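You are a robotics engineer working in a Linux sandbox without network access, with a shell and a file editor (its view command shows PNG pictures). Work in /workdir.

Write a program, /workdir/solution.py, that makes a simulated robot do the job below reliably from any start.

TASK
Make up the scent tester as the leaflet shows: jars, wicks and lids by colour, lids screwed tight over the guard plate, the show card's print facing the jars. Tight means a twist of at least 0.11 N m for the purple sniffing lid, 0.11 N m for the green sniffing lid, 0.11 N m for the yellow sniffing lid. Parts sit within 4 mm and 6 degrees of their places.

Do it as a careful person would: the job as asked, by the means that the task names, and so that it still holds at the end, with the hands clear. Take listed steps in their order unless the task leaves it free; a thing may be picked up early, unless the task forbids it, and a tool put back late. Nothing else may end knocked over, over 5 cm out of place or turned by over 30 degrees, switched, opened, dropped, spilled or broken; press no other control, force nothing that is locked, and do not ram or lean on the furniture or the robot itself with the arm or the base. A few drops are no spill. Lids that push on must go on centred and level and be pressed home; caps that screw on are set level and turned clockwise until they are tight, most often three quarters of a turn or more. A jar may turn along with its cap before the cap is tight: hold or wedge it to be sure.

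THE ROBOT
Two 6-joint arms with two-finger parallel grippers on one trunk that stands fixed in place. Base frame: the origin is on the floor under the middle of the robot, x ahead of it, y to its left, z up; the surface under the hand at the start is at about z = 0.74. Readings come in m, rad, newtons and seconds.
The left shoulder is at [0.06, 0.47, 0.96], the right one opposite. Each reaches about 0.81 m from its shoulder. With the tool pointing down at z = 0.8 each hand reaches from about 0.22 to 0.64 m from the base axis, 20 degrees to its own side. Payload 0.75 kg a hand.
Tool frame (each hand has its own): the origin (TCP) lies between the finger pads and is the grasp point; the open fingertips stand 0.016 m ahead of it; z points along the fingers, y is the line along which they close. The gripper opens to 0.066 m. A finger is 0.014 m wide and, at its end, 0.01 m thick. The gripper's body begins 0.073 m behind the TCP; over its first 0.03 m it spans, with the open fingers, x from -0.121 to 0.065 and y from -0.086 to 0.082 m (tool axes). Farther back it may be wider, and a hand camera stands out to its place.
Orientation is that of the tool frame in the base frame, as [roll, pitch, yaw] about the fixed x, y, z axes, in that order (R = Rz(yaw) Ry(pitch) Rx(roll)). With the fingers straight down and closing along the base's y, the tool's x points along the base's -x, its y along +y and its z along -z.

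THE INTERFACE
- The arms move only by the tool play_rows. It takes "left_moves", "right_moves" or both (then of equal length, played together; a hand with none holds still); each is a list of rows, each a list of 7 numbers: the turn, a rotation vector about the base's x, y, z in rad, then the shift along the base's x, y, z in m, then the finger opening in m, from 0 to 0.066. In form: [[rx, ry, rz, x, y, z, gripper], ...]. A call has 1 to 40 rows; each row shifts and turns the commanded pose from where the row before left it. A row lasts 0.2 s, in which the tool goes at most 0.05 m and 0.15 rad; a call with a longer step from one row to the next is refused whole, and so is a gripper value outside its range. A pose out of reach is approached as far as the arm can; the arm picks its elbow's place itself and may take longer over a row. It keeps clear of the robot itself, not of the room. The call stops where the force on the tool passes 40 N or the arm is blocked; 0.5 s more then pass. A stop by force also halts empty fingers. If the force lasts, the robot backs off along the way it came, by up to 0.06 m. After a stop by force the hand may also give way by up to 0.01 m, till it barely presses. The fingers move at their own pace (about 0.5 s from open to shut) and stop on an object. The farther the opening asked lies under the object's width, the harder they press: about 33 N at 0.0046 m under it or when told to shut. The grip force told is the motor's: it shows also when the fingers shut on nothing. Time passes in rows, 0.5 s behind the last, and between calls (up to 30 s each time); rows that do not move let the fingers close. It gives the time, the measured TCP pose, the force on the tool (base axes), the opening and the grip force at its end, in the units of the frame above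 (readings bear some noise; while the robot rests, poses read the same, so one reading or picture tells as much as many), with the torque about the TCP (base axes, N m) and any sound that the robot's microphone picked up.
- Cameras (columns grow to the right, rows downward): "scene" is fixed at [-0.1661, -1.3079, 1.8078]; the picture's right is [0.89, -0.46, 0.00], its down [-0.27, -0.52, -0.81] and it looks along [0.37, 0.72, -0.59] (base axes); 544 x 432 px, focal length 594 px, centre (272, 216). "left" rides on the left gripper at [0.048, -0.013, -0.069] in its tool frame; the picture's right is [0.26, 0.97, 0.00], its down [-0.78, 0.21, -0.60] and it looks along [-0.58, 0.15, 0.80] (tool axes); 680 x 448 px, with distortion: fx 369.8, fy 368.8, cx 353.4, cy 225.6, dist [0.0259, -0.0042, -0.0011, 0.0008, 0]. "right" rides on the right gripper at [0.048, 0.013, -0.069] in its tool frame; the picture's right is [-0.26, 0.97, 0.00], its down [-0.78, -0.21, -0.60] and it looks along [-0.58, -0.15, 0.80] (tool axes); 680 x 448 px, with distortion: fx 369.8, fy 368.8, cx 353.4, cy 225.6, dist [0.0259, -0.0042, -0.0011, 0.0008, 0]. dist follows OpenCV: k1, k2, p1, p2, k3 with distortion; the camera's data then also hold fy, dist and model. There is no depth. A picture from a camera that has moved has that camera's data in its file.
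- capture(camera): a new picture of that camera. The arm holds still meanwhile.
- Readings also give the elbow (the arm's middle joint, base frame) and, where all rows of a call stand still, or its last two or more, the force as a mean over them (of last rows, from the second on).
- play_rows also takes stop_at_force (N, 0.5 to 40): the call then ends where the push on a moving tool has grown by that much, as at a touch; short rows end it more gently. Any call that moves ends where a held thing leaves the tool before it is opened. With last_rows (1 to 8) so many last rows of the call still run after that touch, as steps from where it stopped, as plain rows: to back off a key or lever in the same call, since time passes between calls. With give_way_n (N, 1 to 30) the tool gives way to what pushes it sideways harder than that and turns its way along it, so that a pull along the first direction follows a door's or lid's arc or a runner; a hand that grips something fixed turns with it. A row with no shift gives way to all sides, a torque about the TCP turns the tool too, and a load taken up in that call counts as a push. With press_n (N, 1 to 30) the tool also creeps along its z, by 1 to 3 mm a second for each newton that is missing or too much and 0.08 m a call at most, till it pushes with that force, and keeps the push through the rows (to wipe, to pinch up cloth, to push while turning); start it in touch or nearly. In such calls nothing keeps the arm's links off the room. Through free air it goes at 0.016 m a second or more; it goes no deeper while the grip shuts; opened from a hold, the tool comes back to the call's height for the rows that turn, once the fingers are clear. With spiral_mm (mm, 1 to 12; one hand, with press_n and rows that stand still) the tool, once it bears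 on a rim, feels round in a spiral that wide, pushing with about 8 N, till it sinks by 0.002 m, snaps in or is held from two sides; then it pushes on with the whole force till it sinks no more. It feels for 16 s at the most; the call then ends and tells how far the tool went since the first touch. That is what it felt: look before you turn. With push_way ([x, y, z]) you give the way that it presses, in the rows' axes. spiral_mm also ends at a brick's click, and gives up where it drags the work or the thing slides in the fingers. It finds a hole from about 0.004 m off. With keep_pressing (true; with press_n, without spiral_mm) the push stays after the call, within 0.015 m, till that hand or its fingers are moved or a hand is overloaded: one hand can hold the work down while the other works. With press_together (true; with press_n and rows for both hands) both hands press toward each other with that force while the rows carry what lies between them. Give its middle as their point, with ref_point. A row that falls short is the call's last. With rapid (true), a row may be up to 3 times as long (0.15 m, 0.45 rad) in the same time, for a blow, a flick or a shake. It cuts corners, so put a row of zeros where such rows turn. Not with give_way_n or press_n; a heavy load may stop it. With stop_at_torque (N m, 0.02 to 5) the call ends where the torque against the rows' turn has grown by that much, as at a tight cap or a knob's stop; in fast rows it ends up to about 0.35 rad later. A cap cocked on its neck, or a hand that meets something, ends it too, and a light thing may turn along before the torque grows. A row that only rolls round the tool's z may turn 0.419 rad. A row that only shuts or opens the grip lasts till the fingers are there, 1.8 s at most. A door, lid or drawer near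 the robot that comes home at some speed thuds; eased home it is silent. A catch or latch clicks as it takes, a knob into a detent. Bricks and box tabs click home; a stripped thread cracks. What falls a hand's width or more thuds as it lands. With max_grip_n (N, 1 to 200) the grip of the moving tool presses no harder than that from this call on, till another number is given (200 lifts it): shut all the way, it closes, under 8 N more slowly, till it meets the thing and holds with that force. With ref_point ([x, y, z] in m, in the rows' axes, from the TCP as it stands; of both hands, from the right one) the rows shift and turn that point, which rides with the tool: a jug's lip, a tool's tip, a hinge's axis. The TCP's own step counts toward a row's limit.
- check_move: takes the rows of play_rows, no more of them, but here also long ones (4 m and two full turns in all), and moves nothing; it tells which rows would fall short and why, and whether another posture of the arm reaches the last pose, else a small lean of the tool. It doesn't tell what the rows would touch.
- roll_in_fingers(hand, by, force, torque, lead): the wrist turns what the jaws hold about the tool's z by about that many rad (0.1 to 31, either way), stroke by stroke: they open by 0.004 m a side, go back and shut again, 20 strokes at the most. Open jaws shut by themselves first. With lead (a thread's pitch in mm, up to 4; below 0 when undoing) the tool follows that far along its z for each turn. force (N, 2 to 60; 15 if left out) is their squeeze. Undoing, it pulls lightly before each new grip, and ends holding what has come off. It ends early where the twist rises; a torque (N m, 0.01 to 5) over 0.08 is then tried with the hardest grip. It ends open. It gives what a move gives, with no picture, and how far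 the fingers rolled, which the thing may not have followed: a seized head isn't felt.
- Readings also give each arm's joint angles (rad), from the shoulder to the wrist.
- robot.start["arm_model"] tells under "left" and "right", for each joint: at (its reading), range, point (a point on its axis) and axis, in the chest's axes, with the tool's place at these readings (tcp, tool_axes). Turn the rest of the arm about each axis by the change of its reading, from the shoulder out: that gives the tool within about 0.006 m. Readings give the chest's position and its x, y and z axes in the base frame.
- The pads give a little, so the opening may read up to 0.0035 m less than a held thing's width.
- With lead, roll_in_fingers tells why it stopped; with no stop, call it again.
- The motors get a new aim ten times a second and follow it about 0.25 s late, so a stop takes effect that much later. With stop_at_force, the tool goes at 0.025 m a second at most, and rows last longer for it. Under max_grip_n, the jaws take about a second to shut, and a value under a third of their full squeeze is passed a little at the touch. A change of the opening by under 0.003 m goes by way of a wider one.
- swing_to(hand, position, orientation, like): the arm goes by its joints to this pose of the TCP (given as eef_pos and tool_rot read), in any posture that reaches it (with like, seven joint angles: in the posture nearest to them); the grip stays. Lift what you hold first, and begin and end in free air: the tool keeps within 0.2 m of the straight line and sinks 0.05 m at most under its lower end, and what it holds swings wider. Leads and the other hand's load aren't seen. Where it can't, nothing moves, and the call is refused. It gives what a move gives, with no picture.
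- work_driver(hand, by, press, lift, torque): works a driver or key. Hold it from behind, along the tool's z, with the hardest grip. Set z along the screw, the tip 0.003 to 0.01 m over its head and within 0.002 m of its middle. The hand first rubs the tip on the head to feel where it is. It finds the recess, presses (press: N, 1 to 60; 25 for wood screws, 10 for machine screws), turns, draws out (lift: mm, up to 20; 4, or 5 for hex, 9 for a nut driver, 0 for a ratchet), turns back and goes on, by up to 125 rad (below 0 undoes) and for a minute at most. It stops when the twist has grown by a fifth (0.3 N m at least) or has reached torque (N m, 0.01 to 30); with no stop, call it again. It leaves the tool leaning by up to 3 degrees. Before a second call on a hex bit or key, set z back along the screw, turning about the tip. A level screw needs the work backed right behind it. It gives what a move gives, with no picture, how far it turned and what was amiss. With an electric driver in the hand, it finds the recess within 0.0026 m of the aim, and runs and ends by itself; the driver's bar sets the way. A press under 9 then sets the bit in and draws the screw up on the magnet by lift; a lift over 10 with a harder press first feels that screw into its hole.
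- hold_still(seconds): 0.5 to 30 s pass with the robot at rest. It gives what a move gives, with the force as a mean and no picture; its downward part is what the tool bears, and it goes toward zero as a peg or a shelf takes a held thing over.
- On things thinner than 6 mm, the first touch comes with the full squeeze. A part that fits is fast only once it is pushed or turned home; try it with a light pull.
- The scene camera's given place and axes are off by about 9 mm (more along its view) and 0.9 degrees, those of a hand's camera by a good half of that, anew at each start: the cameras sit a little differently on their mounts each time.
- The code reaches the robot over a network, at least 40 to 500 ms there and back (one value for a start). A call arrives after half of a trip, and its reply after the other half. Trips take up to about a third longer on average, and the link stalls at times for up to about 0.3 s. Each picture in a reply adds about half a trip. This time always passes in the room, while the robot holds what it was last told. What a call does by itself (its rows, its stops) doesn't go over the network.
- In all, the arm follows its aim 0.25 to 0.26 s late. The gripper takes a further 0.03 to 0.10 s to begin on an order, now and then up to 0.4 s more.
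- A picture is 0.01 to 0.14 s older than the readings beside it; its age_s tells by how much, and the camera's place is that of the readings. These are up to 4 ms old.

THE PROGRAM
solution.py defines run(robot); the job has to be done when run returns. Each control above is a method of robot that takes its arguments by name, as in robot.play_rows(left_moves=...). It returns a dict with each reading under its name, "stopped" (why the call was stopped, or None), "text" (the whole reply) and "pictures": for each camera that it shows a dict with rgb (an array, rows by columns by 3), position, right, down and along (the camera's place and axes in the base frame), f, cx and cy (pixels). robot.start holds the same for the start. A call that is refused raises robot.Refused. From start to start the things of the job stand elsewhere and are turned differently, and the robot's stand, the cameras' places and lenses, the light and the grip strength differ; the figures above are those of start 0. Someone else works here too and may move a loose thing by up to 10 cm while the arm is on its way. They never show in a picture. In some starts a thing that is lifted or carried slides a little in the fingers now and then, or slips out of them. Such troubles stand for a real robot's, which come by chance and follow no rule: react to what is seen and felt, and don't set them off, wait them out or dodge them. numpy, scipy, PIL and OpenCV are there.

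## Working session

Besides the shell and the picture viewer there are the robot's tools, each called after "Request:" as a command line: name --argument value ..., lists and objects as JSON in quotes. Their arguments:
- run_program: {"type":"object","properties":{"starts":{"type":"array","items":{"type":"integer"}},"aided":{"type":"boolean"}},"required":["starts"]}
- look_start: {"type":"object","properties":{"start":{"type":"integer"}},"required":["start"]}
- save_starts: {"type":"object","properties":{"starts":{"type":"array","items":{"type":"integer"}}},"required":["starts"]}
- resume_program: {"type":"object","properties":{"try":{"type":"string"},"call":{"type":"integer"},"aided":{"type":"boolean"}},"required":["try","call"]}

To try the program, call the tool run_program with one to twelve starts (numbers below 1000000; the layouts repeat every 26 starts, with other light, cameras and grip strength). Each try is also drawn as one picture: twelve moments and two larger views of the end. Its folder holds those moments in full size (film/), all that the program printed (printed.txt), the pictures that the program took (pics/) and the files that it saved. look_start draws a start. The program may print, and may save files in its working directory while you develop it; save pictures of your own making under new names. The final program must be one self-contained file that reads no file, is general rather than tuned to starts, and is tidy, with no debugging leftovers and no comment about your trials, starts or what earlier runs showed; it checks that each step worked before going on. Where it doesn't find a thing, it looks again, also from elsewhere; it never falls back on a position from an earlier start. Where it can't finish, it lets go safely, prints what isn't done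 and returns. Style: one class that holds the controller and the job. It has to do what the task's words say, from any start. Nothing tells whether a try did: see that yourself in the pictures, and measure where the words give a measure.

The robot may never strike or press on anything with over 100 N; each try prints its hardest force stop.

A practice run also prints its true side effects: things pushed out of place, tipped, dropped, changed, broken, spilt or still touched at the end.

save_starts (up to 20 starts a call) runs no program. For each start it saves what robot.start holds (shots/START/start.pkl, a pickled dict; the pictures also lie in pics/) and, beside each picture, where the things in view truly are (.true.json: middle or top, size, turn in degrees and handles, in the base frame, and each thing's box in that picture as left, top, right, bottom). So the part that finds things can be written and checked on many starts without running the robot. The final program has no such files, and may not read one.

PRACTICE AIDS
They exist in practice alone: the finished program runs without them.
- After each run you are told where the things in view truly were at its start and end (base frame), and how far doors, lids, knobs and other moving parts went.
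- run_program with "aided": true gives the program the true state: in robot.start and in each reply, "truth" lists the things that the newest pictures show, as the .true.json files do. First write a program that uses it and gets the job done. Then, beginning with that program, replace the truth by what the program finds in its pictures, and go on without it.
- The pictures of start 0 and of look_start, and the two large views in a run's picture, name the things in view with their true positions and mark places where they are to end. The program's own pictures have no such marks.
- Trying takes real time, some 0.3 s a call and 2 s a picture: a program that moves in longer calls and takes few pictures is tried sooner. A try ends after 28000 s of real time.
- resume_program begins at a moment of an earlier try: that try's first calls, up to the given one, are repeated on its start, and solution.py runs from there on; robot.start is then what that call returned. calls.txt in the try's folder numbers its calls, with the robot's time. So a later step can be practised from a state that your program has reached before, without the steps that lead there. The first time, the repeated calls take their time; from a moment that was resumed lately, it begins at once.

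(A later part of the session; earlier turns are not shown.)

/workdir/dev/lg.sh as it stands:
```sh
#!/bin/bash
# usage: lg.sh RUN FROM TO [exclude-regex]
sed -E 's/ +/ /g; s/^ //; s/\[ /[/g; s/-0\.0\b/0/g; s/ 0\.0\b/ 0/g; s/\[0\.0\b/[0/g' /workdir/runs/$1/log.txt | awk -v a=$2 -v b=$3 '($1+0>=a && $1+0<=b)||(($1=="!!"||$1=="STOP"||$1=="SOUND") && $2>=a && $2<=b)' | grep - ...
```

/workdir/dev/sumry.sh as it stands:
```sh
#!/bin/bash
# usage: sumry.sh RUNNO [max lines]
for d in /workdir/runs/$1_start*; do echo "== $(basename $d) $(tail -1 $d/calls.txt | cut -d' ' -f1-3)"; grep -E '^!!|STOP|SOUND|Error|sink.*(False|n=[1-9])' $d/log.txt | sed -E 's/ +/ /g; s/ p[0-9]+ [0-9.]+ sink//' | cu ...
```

Request:
run_program --starts '[274,290,286,288,294,296,299,304,306,308,309,311]' --aided true

```text
start 274: the program ran to its end; ended at 1083 s after 570 calls; force stops 0; side effects: none; picture: runs/038_start274/film.png
truly, at the start (base frame, m): tester base middle [0.481, -0.157, 0.754], turned 86.0 degrees; purple scent jar middle [0.542, 0.008, 0.77], turned 94.0 degrees; purple scent wick middle [0.405, 0.083, 0.762], turned 64.0 degrees; green scent jar middle [0.407, 0.018, 0.77], turned 136.0 degrees; green scent wick middle [0.637, 0.149, 0.762], turned -100.0 degrees; yellow scent jar middle [0.56, 0.09, 0.77], turned -76.0 degrees; yellow scent wick middle [0.531, 0.183, 0.762], turned 17.0 degrees; guard plate middle [0.63, -0.087, 0.747], turned -82.0 degrees; teal show card middle [0.64, -0.344, 0.801], turned -77.0 degrees; purple sniffing lid middle [0.411, -0.356, 0.748], turned 24.0 degrees; green sniffing lid middle [0.525, -0.342, 0.748], turned 32.0 degrees; yellow sniffing lid middle [0.361, -0.254, 0.748], turned -24.0 degrees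; long carton tray middle [0.387, 0.7, 0.753], turned -90.0 degrees; small right-foot purple rabbit slipper middle [0.388, 0.458, 0.768], turned 85.0 degrees; small left-foot grey bear slipper middle [0.387, 0.361, 0.773], turned -88.0 degrees
truly, at the end (base frame, m): tester base middle [0.481, -0.157, 0.754], turned 86.0 degrees; purple scent jar middle [0.487, -0.224, 0.782], turned -5.0 degrees; guard plate middle [0.491, -0.159, 0.792], turned -93.0 degrees; teal show card middle [0.424, -0.153, 0.807], turned 86.0 degrees; purple sniffing lid middle [0.487, -0.224, 0.809], turned 44.0 degrees; green sniffing lid middle [0.492, -0.158, 0.809], turned 111.0 degrees; yellow sniffing lid middle [0.496, -0.092, 0.809], turned 38.0 degrees; small right-foot purple rabbit slipper middle [0.388, 0.458, 0.768], turned 85.0 degrees; small left-foot grey bear slipper middle [0.387, 0.361, 0.773], turned -88.0 degrees; purple size ticket middle [0.541, 0.355, 0.767], turned -90.0 degrees; long carton tray middle [0.387, 0.7, 0.753], turned -90.0 degrees; grey size ticket middle [0.577, 0.355, 0.767], turned -90.0 degrees; deep shelf board middle [0.396, -0.738, 0.753], turned -90.0 degrees; ticket holder middle [0.595, 0.355, 0.75], turned -90.0 degrees
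Hitch: the left arm's sightings of the base don't agree.
The scent tester is made up.
570 calls 133 pics cpu 127

start 290: the program ran to its end; ended at 1162 s after 558 calls; force stops 0; side effects: none; picture: runs/038_start290/film.png
truly, at the start (base frame, m): tester base middle [0.448, -0.035, 0.754], turned 85.0 degrees; purple scent jar middle [0.659, 0.216, 0.77], turned 54.0 degrees; purple scent wick middle [0.591, 0.175, 0.762], turned -137.0 degrees; green scent jar middle [0.373, 0.125, 0.77], turned 0.0 degrees; green scent wick middle [0.501, 0.242, 0.762], turned 113.0 degrees; yellow scent jar middle [0.666, 0.12, 0.77], turned -14.0 degrees; yellow scent wick middle [0.337, 0.189, 0.762], turned -122.0 degrees; guard plate middle [0.59, -0.008, 0.747], turned -86.0 degrees; teal show card middle [0.659, -0.226, 0.801], turned -89.0 degrees; purple sniffing lid middle [0.368, -0.308, 0.748], turned 87.0 degrees; green sniffing lid middle [0.366, -0.196, 0.748], turned 127.0 degrees; yellow sniffing lid middle [0.525, -0.238, 0.748], turned -63.0 degrees; small left-foot grey bear slipper middle [0.387, 0.461, 0.773], turned -88.0 degrees
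truly, at the end (base frame, m): tester base middle [0.448, -0.035, 0.754], turned 85.0 degrees; yellow scent jar middle [0.463, 0.03, 0.782], turned -96.0 degrees; guard plate middle [0.457, -0.037, 0.792], turned -95.0 degrees; teal show card middle [0.392, -0.03, 0.807], turned 85.0 degrees; purple sniffing lid middle [0.453, -0.102, 0.809], turned 132.0 degrees; green sniffing lid middle [0.458, -0.036, 0.809], turned 143.0 degrees; yellow sniffing lid middle [0.463, 0.03, 0.809], turned -62.0 degrees; small left-foot grey bear slipper middle [0.387, 0.461, 0.773], turned -88.0 degrees; small right-foot purple rabbit slipper middle [0.388, 0.558, 0.768], turned 85.0 degrees; deep shelf board middle [0.396, -0.638, 0.753], turned -90.0 degrees; purple size ticket middle [0.541, 0.455, 0.767], turned -90.0 degrees; grey size ticket middle [0.577, 0.455, 0.767], turned -90.0 degrees; ticket holder middle [0.595, 0.455, 0.75], turned -90.0 degrees; pink size ticket middle [0.613, 0.455, 0.767], turned -90.0 degrees; shallow shelf board middle [0.531, -0.638, 0.753], turned -90.0 degrees
The scent tester is made up.
558 calls 122 pics cpu 89

start 286: the program ran to its end; ended at 1300 s after 601 calls; force stops 0; side effects: none; picture: runs/038_start286/film.png
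truly, at the start (base frame, m): tester base middle [0.45, -0.097, 0.754], turned -103.0 degrees; purple scent jar middle [0.62, 0.035, 0.77], turned 151.0 degrees; purple scent wick middle [0.658, 0.201, 0.762], turned -153.0 degrees; green scent jar middle [0.417, 0.098, 0.77], turned 68.0 degrees; green scent wick middle [0.693, 0.093, 0.762], turned -21.0 degrees; yellow scent jar middle [0.499, 0.128, 0.77], turned 97.0 degrees; yellow scent wick middle [0.486, 0.187, 0.762], turned 163.0 degrees; guard plate middle [0.623, -0.122, 0.747], turned -72.0 degrees; teal show card middle [0.625, -0.375, 0.801], turned -106.0 degrees; purple sniffing lid middle [0.481, -0.365, 0.748], turned 87.0 degrees; green sniffing lid middle [0.471, -0.257, 0.748], turned 76.0 degrees; yellow sniffing lid middle [0.365, -0.322, 0.748], turned 116.0 degrees; small left-foot grey bear slipper middle [0.387, 0.361, 0.773], turned -88.0 degrees; card holder middle [0.626, -0.376, 0.752], turned -106.0 degrees; purple size ticket middle [0.541, 0.355, 0.767], turned -90.0 degrees; grey size ticket middle [0.577, 0.355, 0.767], turned -90.0 degrees
truly, at the end (base frame, m): tester base middle [0.451, -0.098, 0.754], turned -103.0 degrees; purple scent jar middle [0.455, -0.031, 0.782], turned 167.0 degrees; green scent jar middle [0.441, -0.096, 0.782], turned 76.0 degrees; yellow scent jar middle [0.426, -0.16, 0.782], turned -14.0 degrees; guard plate middle [0.442, -0.095, 0.792], turned -103.0 degrees; teal show card middle [0.508, -0.11, 0.807], turned -103.0 degrees; purple sniffing lid middle [0.455, -0.031, 0.809], turned 139.0 degrees; green sniffing lid middle [0.441, -0.096, 0.809], turned 119.0 degrees; yellow sniffing lid middle [0.426, -0.16, 0.809], turned 134.0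 degrees; small right-foot purple rabbit slipper middle [0.388, 0.458, 0.768], turned 85.0 degrees; small left-foot grey bear slipper middle [0.387, 0.361, 0.773], turned -88.0 degrees; purple size ticket middle [0.541, 0.355, 0.767], turned -90.0 degrees; long carton tray middle [0.387, 0.7, 0.753], turned -90.0 degrees; grey size ticket middle [0.577, 0.355, 0.767], turned -90.0 degrees; deep shelf board middle [0.396, -0.738, 0.753], turned -90.0 degrees; ticket holder middle [0.595, 0.355, 0.75], turned -90.0 degrees
The scent tester is made up.
601 calls 131 pics cpu 110

start 288: the program ran to its end; ended at 1014 s after 537 calls; force stops 0; side effects: none; picture: runs/038_start288/film.png
truly, at the start (base frame, m): tester base middle [0.457, 0.034, 0.754], turned -83.0 degrees; purple scent jar middle [0.517, 0.242, 0.77], turned -95.0 degrees; purple scent wick middle [0.419, 0.359, 0.762], turned 108.0 degrees; green scent jar middle [0.398, 0.303, 0.77], turned -12.0 degrees; green scent wick middle [0.595, 0.307, 0.762], turned 28.0 degrees; yellow scent jar middle [0.481, 0.183, 0.77], turned -177.0 degrees; yellow scent wick middle [0.46, 0.356, 0.762], turned -68.0 degrees; guard plate middle [0.656, 0.058, 0.747], turned 95.0 degrees; teal show card middle [0.632, -0.231, 0.801], turned -111.0 degrees; purple sniffing lid middle [0.418, -0.292, 0.748], turned 6.0 degrees; green sniffing lid middle [0.46, -0.178, 0.748], turned 73.0 degrees; yellow sniffing lid middle [0.376, -0.168, 0.748], turned 112.0 degrees; small left-foot grey bear slipper middle [0.387, 0.511, 0.773], turned -88.0 degrees; card holder middle [0.633, -0.232, 0.752], turned -111.0 degrees; purple size ticket middle [0.541, 0.505, 0.767], turned -90.0 degrees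; grey size ticket middle [0.577, 0.505, 0.767], turned -90.0 degrees
truly, at the end (base frame, m): tester base middle [0.456, 0.034, 0.754], turned -84.0 degrees; purple scent jar middle [0.439, 0.098, 0.782], turned -84.0 degrees; green scent jar middle [0.446, 0.033, 0.782], turned -84.0 degrees; guard plate middle [0.445, 0.034, 0.792], turned 96.0 degrees; teal show card middle [0.511, 0.04, 0.807], turned -84.0 degrees; purple sniffing lid middle [0.439, 0.098, 0.809], turned 128.0 degrees; green sniffing lid middle [0.446, 0.033, 0.809], turned 141.0 degrees; yellow sniffing lid middle [0.452, -0.033, 0.809], turned 109.0 degrees; small left-foot grey bear slipper middle [0.387, 0.511, 0.773], turned -88.0 degrees; small right-foot purple rabbit slipper middle [0.388, 0.608, 0.768], turned 85.0 degrees; deep shelf board middle [0.396, -0.588, 0.753], turned -90.0 degrees; purple size ticket middle [0.541, 0.505, 0.767], turned -90.0 degrees; shallow shelf board middle [0.531, -0.588, 0.753], turned -90.0 degrees; grey size ticket middle [0.577, 0.505, 0.767], turned -90.0 degrees
The scent tester is made up.
537 calls 120 pics cpu 88

start 294: the program ran to its end; ended at 1206 s after 597 calls; force stops 0; side effects: none; picture: runs/038_start294/film.png
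truly, at the start (base frame, m): tester base middle [0.465, -0.058, 0.754], turned -72.0 degrees; purple scent jar middle [0.667, 0.096, 0.77], turned -46.0 degrees; purple scent wick middle [0.659, 0.157, 0.762], turned 37.0 degrees; green scent jar middle [0.437, 0.14, 0.77], turned -36.0 degrees; green scent wick middle [0.567, 0.21, 0.762], turned -90.0 degrees; yellow scent jar middle [0.551, 0.138, 0.77], turned -74.0 degrees; yellow scent wick middle [0.43, 0.256, 0.762], turned 84.0 degrees; guard plate middle [0.654, -0.056, 0.747], turned 74.0 degrees; teal show card middle [0.638, -0.275, 0.801], turned -79.0 degrees; purple sniffing lid middle [0.539, -0.339, 0.748], turned -72.0 degrees; green sniffing lid middle [0.51, -0.251, 0.748], turned -175.0 degrees; yellow sniffing lid middle [0.441, -0.295, 0.748], turned 105.0 degrees; small left-foot grey bear slipper middle [0.437, 0.411, 0.773], turned -88.0 degrees; card holder middle [0.639, -0.275, 0.752], turned -79.0 degrees
truly, at the end (base frame, m): tester base middle [0.464, -0.058, 0.754], turned -72.0 degrees; purple scent jar middle [0.434, 0.002, 0.782], turned -72.0 degrees; green scent jar middle [0.455, -0.061, 0.782], turned 17.0 degrees; yellow scent jar middle [0.475, -0.124, 0.782], turned -73.0 degrees; guard plate middle [0.455, -0.06, 0.792], turned 107.0 degrees; teal show card middle [0.517, -0.041, 0.807], turned -72.0 degrees; purple sniffing lid middle [0.434, 0.002, 0.809], turned -2.0 degrees; green sniffing lid middle [0.455, -0.061, 0.809], turned -136.0 degrees; yellow sniffing lid middle [0.475, -0.124, 0.809], turned 100.0 degrees; small left-foot grey bear slipper middle [0.437, 0.411, 0.773], turned -88.0 degrees; small right-foot purple rabbit slipper middle [0.437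, 0.508, 0.768], turned 85.0 degrees; purple size ticket middle [0.591, 0.405, 0.767], turned -90.0 degrees; deep shelf board middle [0.447, -0.688, 0.753], turned -90.0 degrees
The scent tester is made up.
597 calls 131 pics cpu 110

start 296: the program ran to its end; ended at 1055 s after 552 calls; force stops 0; side effects: none; picture: runs/038_start296/film.png
truly, at the start (base frame, m): tester base middle [0.403, -0.053, 0.754], turned 63.0 degrees; purple scent jar middle [0.602, 0.156, 0.77], turned -66.0 degrees; purple scent wick middle [0.64, 0.237, 0.762], turned -32.0 degrees; green scent jar middle [0.389, 0.142, 0.77], turned 106.0 degrees; green scent wick middle [0.444, 0.292, 0.762], turned 72.0 degrees; yellow scent jar middle [0.517, 0.108, 0.77], turned -162.0 degrees; yellow scent wick middle [0.489, 0.271, 0.762], turned 40.0 degrees; guard plate middle [0.604, 0.001, 0.747], turned 79.0 degrees; teal show card middle [0.59, -0.225, 0.801], turned -91.0 degrees; purple sniffing lid middle [0.467, -0.315, 0.748], turned -156.0 degrees; green sniffing lid middle [0.51, -0.23, 0.748], turned 122.0 degrees; yellow sniffing lid middle [0.433, -0.233, 0.748], turned -62.0 degrees; card holder middle [0.591, -0.225, 0.752], turned -91.0 degrees; small left-foot grey bear slipper middle [0.387, 0.461, 0.773], turned -88.0 degrees
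truly, at the end (base frame, m): tester base middle [0.403, -0.053, 0.754], turned 63.0 degrees; purple scent jar middle [0.383, -0.116, 0.782], turned -28.0 degrees; guard plate middle [0.411, -0.058, 0.792], turned 64.0 degrees; teal show card middle [0.349, -0.026, 0.807], turned 63.0 degrees; purple sniffing lid middle [0.383, -0.116, 0.809], turned -152.0 degrees; green sniffing lid middle [0.412, -0.057, 0.809], turned -176.0 degrees; yellow sniffing lid middle [0.442, 0.002, 0.809], turned -41.0 degrees; small left-foot grey bear slipper middle [0.387, 0.461, 0.773], turned -88.0 degrees; small right-foot purple rabbit slipper middle [0.388, 0.558, 0.768], turned 85.0 degrees; deep shelf board middle [0.396, -0.638, 0.753], turned -90.0 degrees; purple size ticket middle [0.541, 0.455, 0.767], turned -90.0 degrees; grey size ticket middle [0.577, 0.455, 0.767], turned -90.0 degrees; shallow shelf board middle [0.531, -0.638, 0.753], turned -90.0 degrees; ticket holder middle [0.595, 0.455, 0.75], turned -90.0 degrees; pink size ticket middle [0.613, 0.455, 0.767], turned -90.0 degrees
The scent tester is made up.
552 calls 120 pics cpu 89

start 299: the program ran to its end; ended at 1030 s after 568 calls; force stops 0; side effects: none; picture: runs/038_start299/film.png
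truly, at the start (base frame, m): tester base middle [0.467, -0.014, 0.754], turned -88.0 degrees; purple scent jar middle [0.631, 0.146, 0.77], turned 120.0 degrees; purple scent wick middle [0.437, 0.153, 0.762], turned 35.0 degrees; green scent jar middle [0.337, 0.133, 0.77], turned 35.0 degrees; green scent wick middle [0.496, 0.266, 0.762], turned -87.0 degrees; yellow scent jar middle [0.535, 0.154, 0.77], turned -55.0 degrees; yellow scent wick middle [0.45, 0.233, 0.762], turned -43.0 degrees; guard plate middle [0.617, -0.017, 0.747], turned -82.0 degrees; teal show card middle [0.564, -0.302, 0.801], turned -99.0 degrees; purple sniffing lid middle [0.47, -0.242, 0.748], turned -44.0 degrees; green sniffing lid middle [0.468, -0.166, 0.748], turned 23.0 degrees; yellow sniffing lid middle [0.382, -0.224, 0.748], turned 41.0 degrees; small left-foot grey bear slipper middle [0.387, 0.461, 0.773], turned -88.0 degrees; purple size ticket middle [0.541, 0.455, 0.767], turned -90.0 degrees; grey size ticket middle [0.577, 0.455, 0.767], turned -90.0 degrees; pink size ticket middle [0.613, 0.455, 0.767], turned -90.0 degrees
truly, at the end (base frame, m): tester base middle [0.466, -0.013, 0.754], turned -88.0 degrees; purple scent jar middle [0.453, 0.053, 0.782], turned 92.0 degrees; green scent jar middle [0.456, -0.013, 0.782], turned 92.0 degrees; yellow scent jar middle [0.459, -0.079, 0.782], turned -89.0 degrees; guard plate middle [0.457, -0.013, 0.792], turned -88.0 degrees; teal show card middle [0.525, -0.01, 0.807], turned -88.0 degrees; purple sniffing lid middle [0.453, 0.053, 0.809], turned 49.0 degrees; green sniffing lid middle [0.456, -0.013, 0.809], turned 32.0 degrees; yellow sniffing lid middle [0.459, -0.079, 0.809], turned 44.0 degrees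; small left-foot grey bear slipper middle [0.387, 0.461, 0.773], turned -88.0 degrees; small right-foot purple rabbit slipper middle [0.388, 0.558, 0.768], turned 85.0 degrees; deep shelf board middle [0.396, -0.638, 0.753], turned -90.0 degrees; purple size ticket middle [0.541, 0.455, 0.767], turned -90.0 degrees; grey size ticket middle [0.577, 0.455, 0.767], turned -90.0 degrees; card holder middle [0.564, -0.302, 0.752], turned -99.0 degrees; shallow shelf board middle [0.531, -0.638, 0.753], turned -90.0 degrees
The scent tester is made up.
568 calls 120 pics cpu 93

start 304: the program ran to its end; ended at 1086 s after 597 calls; force stops 0; side effects: none; picture: runs/038_start304/film.png
truly, at the start (base frame, m): tester base middle [0.481, -0.079, 0.754], turned 100.0 degrees; purple scent jar middle [0.631, 0.157, 0.77], turned 179.0 degrees; purple scent wick middle [0.467, 0.122, 0.762], turned 72.0 degrees; green scent jar middle [0.346, 0.032, 0.77], turned -136.0 degrees; green scent wick middle [0.475, 0.204, 0.762], turned 144.0 degrees; yellow scent jar middle [0.562, 0.066, 0.77], turned 179.0 degrees; yellow scent wick middle [0.523, 0.121, 0.762], turned -166.0 degrees; guard plate middle [0.626, -0.099, 0.747], turned -84.0 degrees; teal show card middle [0.584, -0.332, 0.801], turned -75.0 degrees; purple sniffing lid middle [0.382, -0.382, 0.748], turned -105.0 degrees; green sniffing lid middle [0.489, -0.279, 0.748], turned -32.0 degrees; yellow sniffing lid middle [0.346, -0.278, 0.748], turned -98.0 degrees; card holder middle [0.585, -0.331, 0.752], turned -75.0 degrees; small left-foot grey bear slipper middle [0.387, 0.411, 0.773], turned -88.0 degrees
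truly, at the end (base frame, m): tester base middle [0.481, -0.08, 0.754], turned 99.0 degrees; green scent jar middle [0.491, -0.078, 0.782], turned -81.0 degrees; yellow scent jar middle [0.481, -0.013, 0.782], turned 98.0 degrees; guard plate middle [0.49, -0.077, 0.792], turned -82.0 degrees; teal show card middle [0.421, -0.09, 0.807], turned 99.0 degrees; purple sniffing lid middle [0.501, -0.143, 0.809], turned -68.0 degrees; green sniffing lid middle [0.491, -0.078, 0.809], turned 51.0 degrees; yellow sniffing lid middle [0.481, -0.013, 0.809], turned 34.0 degrees; deep shelf board middle [0.397, -0.688, 0.753], turned -90.0 degrees; card holder middle [0.583, -0.332, 0.752], turned -74.0 degrees; ticket holder middle [0.595, 0.405, 0.75], turned -90.0 degrees; long carton tray middle [0.387, 0.75, 0.753], turned -90.0 degrees
The scent tester is made up.
597 calls 125 pics cpu 96

start 306: the program ran to its end; ended at 1114 s after 597 calls; force stops 0; side effects: none; picture: runs/038_start306/film.png
truly, at the start (base frame, m): tester base middle [0.471, -0.078, 0.754], turned -93.0 degrees; purple scent jar middle [0.567, 0.152, 0.77], turned -77.0 degrees; purple scent wick middle [0.456, 0.196, 0.762], turned -168.0 degrees; green scent jar middle [0.478, 0.084, 0.77], turned 45.0 degrees; green scent wick middle [0.594, 0.043, 0.762], turned 175.0 degrees; yellow scent jar middle [0.56, 0.091, 0.77], turned 173.0 degrees; yellow scent wick middle [0.363, 0.041, 0.762], turned -21.0 degrees; guard plate middle [0.616, -0.085, 0.747], turned 104.0 degrees; teal show card middle [0.582, -0.401, 0.801], turned -112.0 degrees; purple sniffing lid middle [0.42, -0.261, 0.748], turned -180.0 degrees; green sniffing lid middle [0.549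, -0.235, 0.748], turned 8.0 degrees; yellow sniffing lid middle [0.345, -0.097, 0.748], turned -110.0 degrees; small left-foot grey bear slipper middle [0.387, 0.361, 0.773], turned -88.0 degrees; card holder middle [0.583, -0.401, 0.752], turned -112.0 degrees
truly, at the end (base frame, m): tester base middle [0.47, -0.079, 0.754], turned -93.0 degrees; purple scent jar middle [0.464, -0.012, 0.782], turned -94.0 degrees; green scent jar middle [0.46, -0.078, 0.782], turned -4.0 degrees; yellow scent jar middle [0.457, -0.144, 0.782], turned 86.0 degrees; guard plate middle [0.461, -0.077, 0.792], turned -92.0 degrees; teal show card middle [0.526, -0.081, 0.807], turned -93.0 degrees; purple sniffing lid middle [0.464, -0.012, 0.809], turned 146.0 degrees; green sniffing lid middle [0.46, -0.078, 0.809], turned 32.0 degrees; yellow sniffing lid middle [0.457, -0.144, 0.809], turned -110.0 degrees; small right-foot purple rabbit slipper middle [0.388, 0.458, 0.768], turned 85.0 degrees; small left-foot grey bear slipper middle [0.387, 0.361, 0.773], turned -88.0 degrees; purple size ticket middle [0.541, 0.355, 0.767], turned -90.0 degrees; long carton tray middle [0.387, 0.7, 0.753], turned -90.0 degrees; grey size ticket middle [0.577, 0.355, 0.767], turned -90.0 degrees; card holder middle [0.581, -0.401, 0.752], turned -112.0 degrees; deep shelf board middle [0.396, -0.738, 0.753], turned -90.0 degrees
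Hitch: the purple lid won't go into its place.
The scent tester is made up.
597 calls 131 pics cpu 116

start 308: the program ran to its end; ended at 1065 s after 554 calls; force stops 0; side effects: none; picture: runs/038_start308/film.png
truly, at the start (base frame, m): tester base middle [0.449, -0.147, 0.754], turned -5.0 degrees; purple scent jar middle [0.625, 0.083, 0.77], turned -9.0 degrees; purple scent wick middle [0.482, 0.172, 0.762], turned 57.0 degrees; green scent jar middle [0.391, 0.036, 0.77], turned 98.0 degrees; green scent wick middle [0.653, 0.138, 0.762], turned -49.0 degrees; yellow scent jar middle [0.469, -0.009, 0.77], turned -27.0 degrees; yellow scent wick middle [0.403, 0.11, 0.762], turned 60.0 degrees; guard plate middle [0.627, -0.069, 0.747], turned -82.0 degrees; teal show card middle [0.53, -0.393, 0.801], turned -111.0 degrees; purple sniffing lid middle [0.364, -0.439, 0.748], turned -15.0 degrees; green sniffing lid middle [0.429, -0.278, 0.748], turned -165.0 degrees; yellow sniffing lid middle [0.356, -0.293, 0.748], turned 85.0 degrees; card holder middle [0.531, -0.394, 0.752], turned -111.0 degrees
truly, at the end (base frame, m): tester base middle [0.449, -0.147, 0.754], turned -5.0 degrees; purple scent jar middle [0.383, -0.151, 0.782], turned -96.0 degrees; green scent jar middle [0.448, -0.157, 0.782], turned -6.0 degrees; yellow scent jar middle [0.514, -0.163, 0.782], turned -96.0 degrees; guard plate middle [0.449, -0.156, 0.792], turned 175.0 degrees; teal show card middle [0.454, -0.092, 0.807], turned -5.0 degrees; purple sniffing lid middle [0.383, -0.151, 0.809], turned 3.0 degrees; green sniffing lid middle [0.448, -0.157, 0.809], turned -142.0 degrees; yellow sniffing lid middle [0.514, -0.163, 0.809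], turned 77.0 degrees; small right-foot purple rabbit slipper middle [0.387, 0.458, 0.768], turned 85.0 degrees; small left-foot grey bear slipper middle [0.387, 0.361, 0.773], turned -88.0 degrees; card holder middle [0.53, -0.393, 0.752], turned -111.0 degrees; purple size ticket middle [0.541, 0.355, 0.767], turned -90.0 degrees; long carton tray middle [0.387, 0.7, 0.753], turned -90.0 degrees; grey size ticket middle [0.577, 0.355, 0.767], turned -90.0 degrees; deep shelf board middle [0.397, -0.738, 0.753], turned -90.0 degrees
Hitch: the purple jar isn't where it was.
The scent tester is made up.
554 calls 128 pics cpu 95

start 309: the program ran to its end; ended at 1234 s after 525 calls; force stops 0; side effects: none; picture: runs/038_start309/film.png
truly, at the start (base frame, m): tester base middle [0.437, -0.039, 0.754], turned -94.0 degrees; purple scent jar middle [0.611, 0.263, 0.77], turned -41.0 degrees; purple scent wick middle [0.434, 0.26, 0.762], turned -18.0 degrees; green scent jar middle [0.452, 0.152, 0.77], turned -103.0 degrees; green scent wick middle [0.67, 0.174, 0.762], turned -168.0 degrees; yellow scent jar middle [0.597, 0.09, 0.77], turned -74.0 degrees; yellow scent wick middle [0.521, 0.124, 0.762], turned 14.0 degrees; guard plate middle [0.651, -0.054, 0.747], turned 70.0 degrees; teal show card middle [0.577, -0.262, 0.801], turned -85.0 degrees; purple sniffing lid middle [0.481, -0.313, 0.748], turned 154.0 degrees; green sniffing lid middle [0.466, -0.191, 0.748], turned 66.0 degrees; yellow sniffing lid middle [0.39, -0.256, 0.748], turned 144.0 degrees; card holder middle [0.578, -0.261, 0.752], turned -85.0 degrees; small left-foot grey bear slipper middle [0.387, 0.461, 0.773], turned -88.0 degrees
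truly, at the end (base frame, m): tester base middle [0.436, -0.038, 0.754], turned -94.0 degrees; purple scent jar middle [0.431, 0.029, 0.782], turned -5.0 degrees; green scent jar middle [0.426, -0.037, 0.782], turned 175.0 degrees; yellow scent jar middle [0.422, -0.103, 0.782], turned -95.0 degrees; guard plate middle [0.426, -0.037, 0.792], turned 86.0 degrees; teal show card middle [0.496, -0.042, 0.807], turned -94.0 degrees; purple sniffing lid middle [0.431, 0.029, 0.809], turned -91.0 degrees; green sniffing lid middle [0.426, -0.037, 0.809], turned 44.0 degrees; yellow sniffing lid middle [0.422, -0.103, 0.809], turned 170.0 degrees; small left-foot grey bear slipper middle [0.387, 0.461, 0.773], turned -88.0 degrees; small right-foot purple rabbit slipper middle [0.388, 0.558, 0.768], turned 85.0 degrees; deep shelf board middle [0.396, -0.638, 0.753], turned -90.0 degrees; purple size ticket middle [0.541, 0.455, 0.767], turned -90.0 degrees; grey size ticket middle [0.577, 0.455, 0.767], turned -90.0 degrees; ticket holder middle [0.595, 0.455, 0.75], turned -90.0 degrees; pink size ticket middle [0.613, 0.455, 0.767], turned -90.0 degrees
The scent tester is made up.
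525 calls 118 pics cpu 82

start 311: the program ran to its end; ended at 1022 s after 541 calls; force stops 0; side effects: none; picture: runs/038_start311/film.png
truly, at the start (base frame, m): tester base middle [0.444, -0.094, 0.754], turned -43.0 degrees; purple scent jar middle [0.655, 0.038, 0.77], turned 160.0 degrees; purple scent wick middle [0.514, 0.126, 0.762], turned 74.0 degrees; green scent jar middle [0.432, 0.089, 0.77], turned -169.0 degrees; green scent wick middle [0.559, 0.191, 0.762], turned 178.0 degrees; yellow scent jar middle [0.589, 0.071, 0.77], turned -98.0 degrees; yellow scent wick middle [0.331, 0.159, 0.762], turned -91.0 degrees; guard plate middle [0.612, -0.127, 0.747], turned -97.0 degrees; teal show card middle [0.626, -0.344, 0.801], turned -75.0 degrees; purple sniffing lid middle [0.415, -0.297, 0.748], turned -76.0 degrees; green sniffing lid middle [0.512, -0.286, 0.748], turned -94.0 degrees; yellow sniffing lid middle [0.352, -0.28, 0.748], turned 108.0 degrees; small left-foot grey bear slipper middle [0.387, 0.361, 0.773], turned -88.0 degrees
truly, at the end (base frame, m): tester base middle [0.444, -0.094, 0.754], turned -43.0 degrees; green scent jar middle [0.437, -0.101, 0.782], turned 135.0 degrees; yellow scent jar middle [0.485, -0.147, 0.782], turned -135.0 degrees; guard plate middle [0.437, -0.1, 0.792], turned 136.0 degrees; teal show card middle [0.484, -0.052, 0.807], turned -44.0 degrees; purple sniffing lid middle [0.389, -0.056, 0.809], turned -38.0 degrees; green sniffing lid middle [0.437, -0.101, 0.809], turned -89.0 degrees; yellow sniffing lid middle [0.485, -0.147, 0.809], turned 117.0 degrees; small right-foot purple rabbit slipper middle [0.388, 0.458, 0.768], turned 85.0 degrees; small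 left-foot grey bear slipper middle [0.387, 0.361, 0.773], turned -88.0 degrees; purple size ticket middle [0.541, 0.355, 0.767], turned -90.0 degrees; grey size ticket middle [0.577, 0.355, 0.767], turned -90.0 degrees; long carton tray middle [0.387, 0.7, 0.753], turned -90.0 degrees; ticket holder middle [0.595, 0.355, 0.75], turned -90.0 degrees; deep shelf board middle [0.396, -0.738, 0.753], turned -90.0 degrees; pink size ticket middle [0.613, 0.355, 0.767], turned -90.0 degrees
Hitch: the plate isn't where it was.
The scent tester is made up.
541 calls 131 pics cpu 98
```

```bash
cd /workdir/dev; cp -r src src_038; ./sumry.sh 038 | grep -E '^==|!!|STOP|SOUND|False|Error'; ls ../runs/038_start304 | head -30; ls ../runs/038_start304/pics | tail -5; ls ../runs/038_start304/film; cat ../runs/038_start304/printed.txt | head; head -c 1200 ../shots/0/pics/000_scene.true.json
```

```text
== 038_start274 570 1083.2 s
!! 11 p4 calibrate the left arm's sightings of the base don't agree [base 0.15/159][base 0.21/141]
== 038_start286 601 1299.4 s
== 038_start288 537 1014.0 s
== 038_start290 558 1161.7 s
== 038_start294 597 1206.3 s
== 038_start296 552 1055.0 s
== 038_start299 568 1029.6 s
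== 038_start304 597 1086.0 s
== 038_start306 597 1113.7 s
 290 purple lid to -4 False n=3 (0.6 0.3 0.1) (0.6 2.0 -0.0) (-0.1 0.6 -0.2) (0.3 0.5 -0.4)
!! 291 p83 advance the purple lid won't go into its place [base 1.00/83][purple lid 1.00/38]
== 038_start308 554 1064.5 s
!! 57 p25 sight the purple jar isn't where it was [purple jar 0.00/102][purple jar 0.00/102]
== 038_start309 525 1233.4 s
== 038_start311 541 1021.7 s
!! 202 p66 sight the plate isn't where it was [plate 0.09/219][plate 0.09/217]
calls.txt
ck_0036.pkl
ck_0054.pkl
ck_0068.pkl
ck_0078.pkl
ck_0093.pkl
ck_0108.pkl
ck_0118.pkl
ck_0130.pkl
ck_0139.pkl
ck_0153.pkl
ck_0164.pkl
ck_0180.pkl
ck_0192.pkl
ck_0208.pkl
ck_0217.pkl
ck_0234.pkl
ck_0245.pkl
ck_0254.pkl
ck_0264.pkl
ck_0281.pkl
ck_0289.pkl
ck_0304.pkl
ck_0360.pkl
ck_0371.pkl
ck_0388.pkl
ck_0442.pkl
ck_0453.pkl
ck_0469.pkl
ck_0563.pkl
640_right.png
641_left.json
641_left.png
646_left.json
646_left.png
00_0s.png
01_39s.png
02_76s.png
03_120s.png
04_192s.png
05_273s.png
06_340s.png
07_473s.png
08_587s.png
09_808s.png
10_946s.png
11_1086s.png
The scent tester is made up.
597 calls 125 pics cpu 96
{"time_s": 0.0, "things": [{"name": "tester base", "centre": [0.45, -0.097, 0.754], "size": [0.198, 0.13, 0.028], "yaw": -103.0, "tilt": 0, "foot_top_z": [0.74, 0.768], "box": [232, 209, 294, 264]}, {"name": "purple scent jar", "centre": [0.62, 0.035, 0.77], "size": [0.04, 0.04, 0.061], "yaw": 151.0, "tilt": 0, "foot_top_z": [0.74, 0.801], "box": [284, 182, 297, 204]}, {"name": "purple scent wick", "centre": [0.658, 0.201, 0.762], "size": [0.019, 0.019, 0.044], "yaw": -153.0, "tilt": 0, "foot_top_z": [0.74, 0.784], "box": [273, 161, 279, 175]}, {"name": "green scent jar", "centre": [0.417, 0.098, 0.77], "size": [0.04, 0.04, 0.061], "yaw": 68.0, "tilt": 0, "foot_top_z":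 [0.74, 0.801], "box": [216, 189, 230, 212]}, {"name": "green scent wick", "centre": [0.693, 0.093, 0.762], "size": [0.019, 0.019, 0.044], "yaw": -21.0, "tilt": 0, "foot_top_z": [0.74, 0.784], "box": [298, 174, 304, 188]}, {"name": "yellow scent jar", "centre": [0.499, 0.128, 0.77], "size": [0.04, 0.04, 0.061], "yaw": 97.0, "tilt": 0, "foot_top_z": [0.74, 0.801], "box": [234, 178, 251, 201]}, {"name": "yellow scent wick", "centre": [0.486, 0.188, 0.762], "size": [0.019, 0.019, 0.044], "yaw": 163.0, "tilt": 0, "foot_to
```

```bash
cd /workdir/dev; ./lg.sh 038_start274 0 36; n=$(grep '!!' ../runs/038_start311/log.txt | awk '{print $2}'); ./lg.sh 038_start311 $((n-25)) $((n+25)) 'fingers|slide|settle'
```

```text
1 p0 anchor left True [0.00 -0.01 -0.32 0.00 0.33 0.00]
2 p0 anchor right True [-0.06 0.96 -1.20 -1.31 1.75 -0.20]
3 p0 travel right r[-0.3 0.3 -0.1] t[-2.0 -0.2 -1.0] q[0.25 -0.54 2.20 0.00 1.47 0.25]
4 p0 travel left r[-0.2 0.1 -0.1] t[0.8 -0.1 0.5] q[1.03 0.33 1.32 -0.05 1.40 0.43]
5 p1 see_base left False share 0.31 met 99 n42
6 p1 travel left r[0.1 0 -0.1] t[0.4 -0.4 -1.2] q[0.71 0.15 1.50 0.06 1.57 0.61]
7 p2 see_base left False share 0.11 met 5 n42
8 p2 travel left r[0 0 0] t[0.1 -0.2 0.7] q[0.65 0.50 1.07 0.02 1.42 -0.15]
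9 p3 see_base left False share 0.60 met 141 n42
10 p3 travel left r[0.1 0 0] t[0.3 -0.3 0.7] q[0.74 0.70 0.73 -0.14 1.66 1.22]
11 p4 see_base left False share 0.20 met 52 n30
!! 11 calibrate the left arm's sightings of the base don't agree [base 0.15/159][base 0.21/141]
11 p4 recover ok
12 p4 anchor left True [-0.34 -4.95 13.41 -0.22 -7.45 0.82]
13 p4 anchor right True [0.00 0.00 0.00 0.00 0.00 0.00]
14 p4 travel left r[0.3 0.3 0.2] t[-0.4 0.6 -0.4] q[0.26 -0.54 2.20 0.00 1.47 0.25]
15 p4 travel right r[0 -0.2 -0.2] t[-0.3 -0.9 1.9] q[0.72 0.16 1.57 0.03 1.32 -0.24]
16 p5 see_base right True share 0.27 met 80 n6
17 p5 travel right r[-0.1 -0.2 0.1] t[0.7 -1.1 0.6] q[1.20 0.36 1.77 -0.71 0.92 2.41]
18 p6 see_base right True share 0.94 met 637 n2
19 p6 travel right r[-0.1 0.2 0] t[-2.1 1.8 -0.5] q[0.20 0.12 2.04 0.63 0.70 -2.21]
20 p7 see_base right True share 0.92 met 662 n2
21 p7 travel right r[0 0.1 0.1] t[1.1 0.6 0.4] q[0.98 0.90 0.62 -0.24 1.89 0.88]
22 p8 see_base right True share 0.94 met 551 n2
23 p8 travel right r[0.2 0.2 -0.2] t[-1.0 -0.5 -0.1] q[0.55 -0.11 2.43 0.84 0.29 -0.38]
24 p9 see_base right True share 0.89 met 479 n2
25 p9 travel right r[0.3 -0.2 0.3] t[0.1 1.4 0.6] q[0.34 0.61 1.05 0.59 1.59 0.91]
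26 p10 see_base right True share 0.88 met 445 n2
27 p10 travel right r[0.1 -0.5 -0.2] t[0.8 0.1 0.9] q[0.85 0.76 0.77 -0.38 1.84 -1.20]
28 p11 see_base right True share 0.85 met 487 n2
29 p11 travel right r[0.1 0.4 0.5] t[-2.4 1.3 -2.4] q[0.17 0.53 1.32 0.52 1.50 -1.17]
30 p12 see_base right True share 0.99 met 511 n2
30 p12 solve_calibration [1.18 1.02 0.96 3.25 2.99 2.03 1.16 1.23]
31 p12 travel right r[-0.4 0.6 -0.1] t[-0.2 -1.3 -1.4] q[0.25 -0.55 2.21 0.08 1.46 0.19]
32 p12 travel left r[-0.1 -0.1 -0.1] t[0.5 0.5 0.3] q[1.07 0.64 1.24 -0.05 0.73 0.49]
33 p13 see_base left True share 0.91 met 516 n30
34 p13 travel left r[-0.1 0.4 0.1] t[-1.5 -0.4 0.9] q[0.61 0.96 0.70 0.69 1.37 -0.62]
35 p14 see_base left True share 0.90 met 614 n2
36 p14 travel left r[0.8 0.1 -0.1] t[0.9 2.3 -4.6] q[1.04 0.89 0.61 -0.18 1.37 -0.54]
177 p59 sight base share 0.99 met 179 n1 r[0 -0.1 0] t[0.2 -0.1 0]
177 p59 advance CK green wick done True cpu 63
177 p59 plan ======== yellow wick right cost 3.1 direct tilt 30 w 19 sq True
178 p59 travel left r[-0.1 0.3 0.1] t[-0.4 -0.4 -0.4] q[0.30 -0.54 2.21 -0.05 1.43 0.29]
179 p59 travel right r[0 -0.1 -0.2] t[1.6 -1.6 0.9] q[1.12 0.97 0.85 0.11 0.85 -0.21]
180 p60 sight yellow wick share 1.00 met 46 n1 r[0 0.1 0] t[-0.7 0.4 0.9]
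183 p61 sight yellow wick share 0.91 met 51 n1 r[-0.1 0 0] t[-0.3 -0.2 0.6]
188 p62 measure_held yellow wick share 0.90 met 37 n1 r[-0.1 1.2 0.2] t[0.5 0 1.0]
188 p62 advance CK yellow wick done False cpu 64
188 p62 plan ======== yellow wick right cost 1.6 direct held
189 p62 travel right r[0 0.3 0] t[-0.5 0.2 -0.8] q[0.48 0.50 1.57 0.60 0.82 -1.22]
190 p63 sight base share 0.98 met 151 n1 r[-0.2 0.1 -0.2] t[-0.7 1.0 -0.6]
190 p63 measure_held yellow wick share 1.00 met 39 n2 r[0 0.1 0.1] t[0.1 -0.1 0]
192 p64 sight base share 0.98 met 172 n1 r[0.2 0.1 0.3] t[0.6 0.1 0.2]
192 p64 measure_held yellow wick share 1.00 met 40 n2 r[0.1 0.5 0.1] t[-0.1 0.1 0.1]
193 p64 sink yellow wick to -6 True n=0 (1.1 -0.8 -7.4)
194 p64 sink yellow wick to -10 True n=0 (0.4 -0.7 -10.5)
195 p64 sink yellow wick to -29 True n=0 (1.2 -0.3 -28.5)
195 p64 lower yellow wick True -1.5
200 p65 sight base share 0.98 met 186 n1 r[0 0 -0.1] t[-0.1 0.3 0.1]
200 p65 advance CK yellow wick done True cpu 65
200 p65 plan ======== plate right cost 4.5 direct tilt 38 w 49 sq True
201 p65 travel right r[0.3 0 0] t[0 1.0 2.7] q[0.34 1.07 0.81 0.69 1.08 -1.38]
202 p66 locate plate 0.9484848484848485 [645.13 -57.01 739.61] 81 up 1.0
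!! 202 sight the plate isn't where it was [plate 0.09/219][plate 0.09/217]
206 p66 recover ok
206 p66 plan ======== plate right cost 8.4 table tilt 15 w 8 sq False
207 p66 travel right r[-0.1 -0.5 0] t[2.2 0.9 2.5] q[0.51 1.07 0.69 0.13 1.13 -0.94]
208 p67 sight plate share 0.92 met 302 n1 r[0.1 0.1 0.1] t[0.6 -0.2 -0.5]
211 p68 sight plate share 0.88 met 237 n1 r[0 0 0.1] t[-0.1 0 0]
216 p69 measure_held plate share 0.82 met 106 n1 r[0.7 0.1 0] t[-0.4 -0.6 0]
216 p69 advance CK plate done False cpu 70
216 p69 plan ======== plate right cost 3.5 table held
217 p69 travel right r[0.2 0.3 0.6] t[-0.9 -1.6 -0.5] q[0.47 0.27 2.29 -0.43 0.46 1.15]
218 p70 measure_held plate share 0.86 met 112 n1 r[0.1 0 0] t[-0.1 0 0.4]
225 p71 sight plate share 0.90 met 297 n1 r[0 -0.2 -0.6] t[0 -0.2 -0.6]
225 p71 advance CK plate done False cpu 75
225 p71 plan ======== plate right cost 0.6 direct tilt 0 w 49 sq True
226 p71 travel right r[0 0.1 -0.1] t[0.7 0.4 -0.4] q[0.21 0.40 1.92 0.02 0.86 0.50]
227 p72 sight plate share 0.84 met 183 n1 r[-0.1 -0.4 0] t[-0.8 0.3 -0.5]
```

```bash
cd /workdir/runs; for f in 02[4569]*/log.txt 03*/log.txt; do grep -HE "isn't where|has moved" $f | grep '!!' | sed -E 's/\/log.txt:!!//' | cut -c1-110; done
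```

```text
024_start21 362 sight the green lid isn't where it was
024_start22 57 sight the purple jar isn't where it was
024_start22 557 sight the base isn't where it was
024_start4 764 sight the card isn't where it was
024_start4 842 sight the card isn't where it was
024_start5 57 sight the purple jar isn't where it was
024_start5 341 sight the base isn't where it was
024_start5 365 sight the base isn't where it was
024_start5 389 sight the base isn't where it was
024_start5 413 sight the base isn't where it was
024_start5 437 sight the base isn't where it was
024_start5 461 sight the base isn't where it was
024_start5 485 sight the base isn't where it was
024_start5 509 sight the base isn't where it was
024_start5 533 sight the base isn't where it was
024_start5 557 sight the base isn't where it was
025_start13 57 p25 sight the purple jar isn't where it was [purple jar 0.04/114][purple jar 0.39/95]
025_start6 57 p25 sight the purple jar isn't where it was [purple jar 0.02/114][purple jar 0.98/115]
029_start4 57 p25 sight the purple jar isn't where it was [purple jar 0.04/108][purple jar 0.97/91]
030_start30 391 p92 sight the green lid isn't where it was [green lid 0.00/68][green lid 0.85/68]
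030_start30 610 p120 sight the card isn't where it was [card 0.00/89]
030_start31 151 p51 sight the base isn't where it was [base 0.55/80][base 0.03/114]
030_start43 82 p31 sight the green jar isn't where it was [green jar 0.05/101][green jar 0.94/127]
030_start51 543 p124 sight the card isn't where it was [base 0.94/48][card 0.14/112]
030_start51 642 p146 sight the card isn't where it was [card 0.19/155]
033_start106 125 p51 sight the card isn't where it was [card 0.46/119]
033_start108 56 p25 advance the card has moved [card 0.94/166]
033_start108 78 p30 sight the card isn't where it was [card 0.08/153]
033_start109 101 p43 sight the card isn't where it was [card 0.49/111]
033_start112 99 p39 sight the card isn't where it was [card 0.43/135]
033_start121 138 p55 sight the card isn't where it was [card 0.49/116]
033_start123 97 p41 sight the card isn't where it was [card 0.42/119]
033_start129 109 p46 sight the card isn't where it was [card 0.43/126]
034_start134 187 p58 sight the base isn't where it was [base 0.60/209][base 0.26/195]
034_start135 116 p41 sight the base isn't where it was [base 0.33/60][base 0.04/114]
034_start135 281 p83 sight the purple lid isn't where it was [purple lid 0.00/68]
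034_start136 128 p42 sight the yellow jar isn't where it was [yellow jar 0.02/128][yellow jar 0.96/133]
034_start152 57 p25 sight the purple jar isn't where it was [purple jar 0.16/109][purple jar 0.87/138]
035_start210 105 p37 sight the yellow jar isn't where it was [yellow jar 0.04/113][yellow jar 0.10/108]
035_start220 79 p31 sight the green jar isn't where it was [green jar 0.00/111][green jar 0.00/105]
036_start250 797 p204 sight the card isn't where it was [base 0.48/33][base 0.52/33]
036_start253 56 p25 sight the purple jar isn't where it was [purple jar 0.07/127][purple jar 0.02/126]
036_start255 220 p66 sight the plate isn't where it was [plate 0.05/243][plate 0.04/249]
037_start263 57 p25 sight the purple jar isn't where it was [purple jar 0.07/128][purple jar 0.07/124]
037_start264 57 p25 sight the purple jar isn't where it was [purple jar 0.05/107][purple jar 0.04/107]
037_start264 261 p72 sight the plate isn't where it was [plate 0.15/330][plate 0.15/330]
037_start266 106 p37 sight the yellow jar isn't where it was [yellow jar 0.00/131][yellow jar 0.00/131]
037_start277 81 p31 sight the green jar isn't where it was [green jar 0.06/109][green jar 0.07/106]
037_start279 78 p31 sight the green jar isn't where it was [green jar 0.02/122][green jar 0.03/128]
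038_start308 57 p25 sight the purple jar isn't where it was [purple jar 0.00/102][purple jar 0.00/102]
038_start311 202 p66 sight the plate isn't where it was [plate 0.09/219][plate 0.09/217]
```

```bash
cd /workdir/dev; ls; ls src; wc -l src/*; grep -n "persist(self.calibrate" src/*; grep -n "don't agree" src/*
```

```text
air.py
ba0.py
build.py
cal0.py
cal1.py
cal2.py
card.py
carve.py
carve2.py
chk.py
col0.py
col1.py
drop.py
dry.py
e1.py
e10.py
e2.py
e3.py
e4.py
e5.py
e6.py
e7.py
e8.py
e9.py
ed.py
fg0.py
fg1.py
fit0.py
fr0.py
fr1.py
fr2.py
fr3.py
hooks.py
kin.py
lay.py
lg.sh
mont.py
mp.py
old
rv.py
src
src_019
src_025
src_035
src_036
src_037
src_038
sumry.sh
sv.py
t11.py
t12.py
t12b.py
t12c.py
t43.py
t8.py
t_air.py
t_base.py
t_c.py
t_c3.py
t_cal5.py
t_card.py
t_card2.py
t_card3.py
t_dim.py
t_ho.py
t_id.py
t_kin.py
t_m.py
t_mv.py
t_n.py
t_pl2.py
t_pl3.py
t_pl4.py
t_pl5.py
t_plan.py
t_plate.py
t_self.py
t_top.py
t_vis.py
t_vis1.py
t_vis2.py
t_vis3.py
t_vis4.py
t_x.py
vis0.py
x1.py
xlib.py
a_geom.py
b_shapes.py
c_pictures.py
d_arms.py
e_seeing.py
f_calib.py
g_plan.py
h_handle.py
   202 src/a_geom.py
   311 src/b_shapes.py
   106 src/c_pictures.py
   197 src/d_arms.py
   345 src/e_seeing.py
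   106 src/f_calib.py
   236 src/g_plan.py
   410 src/h_handle.py
  1913 total
src/h_handle.py:400:        ready = self.persist(self.calibrate, lambda: self.calibrated, 3)
src/f_calib.py:105:                raise RuntimeError(f"the {hand} arm's sightings of the base don't agree")
```

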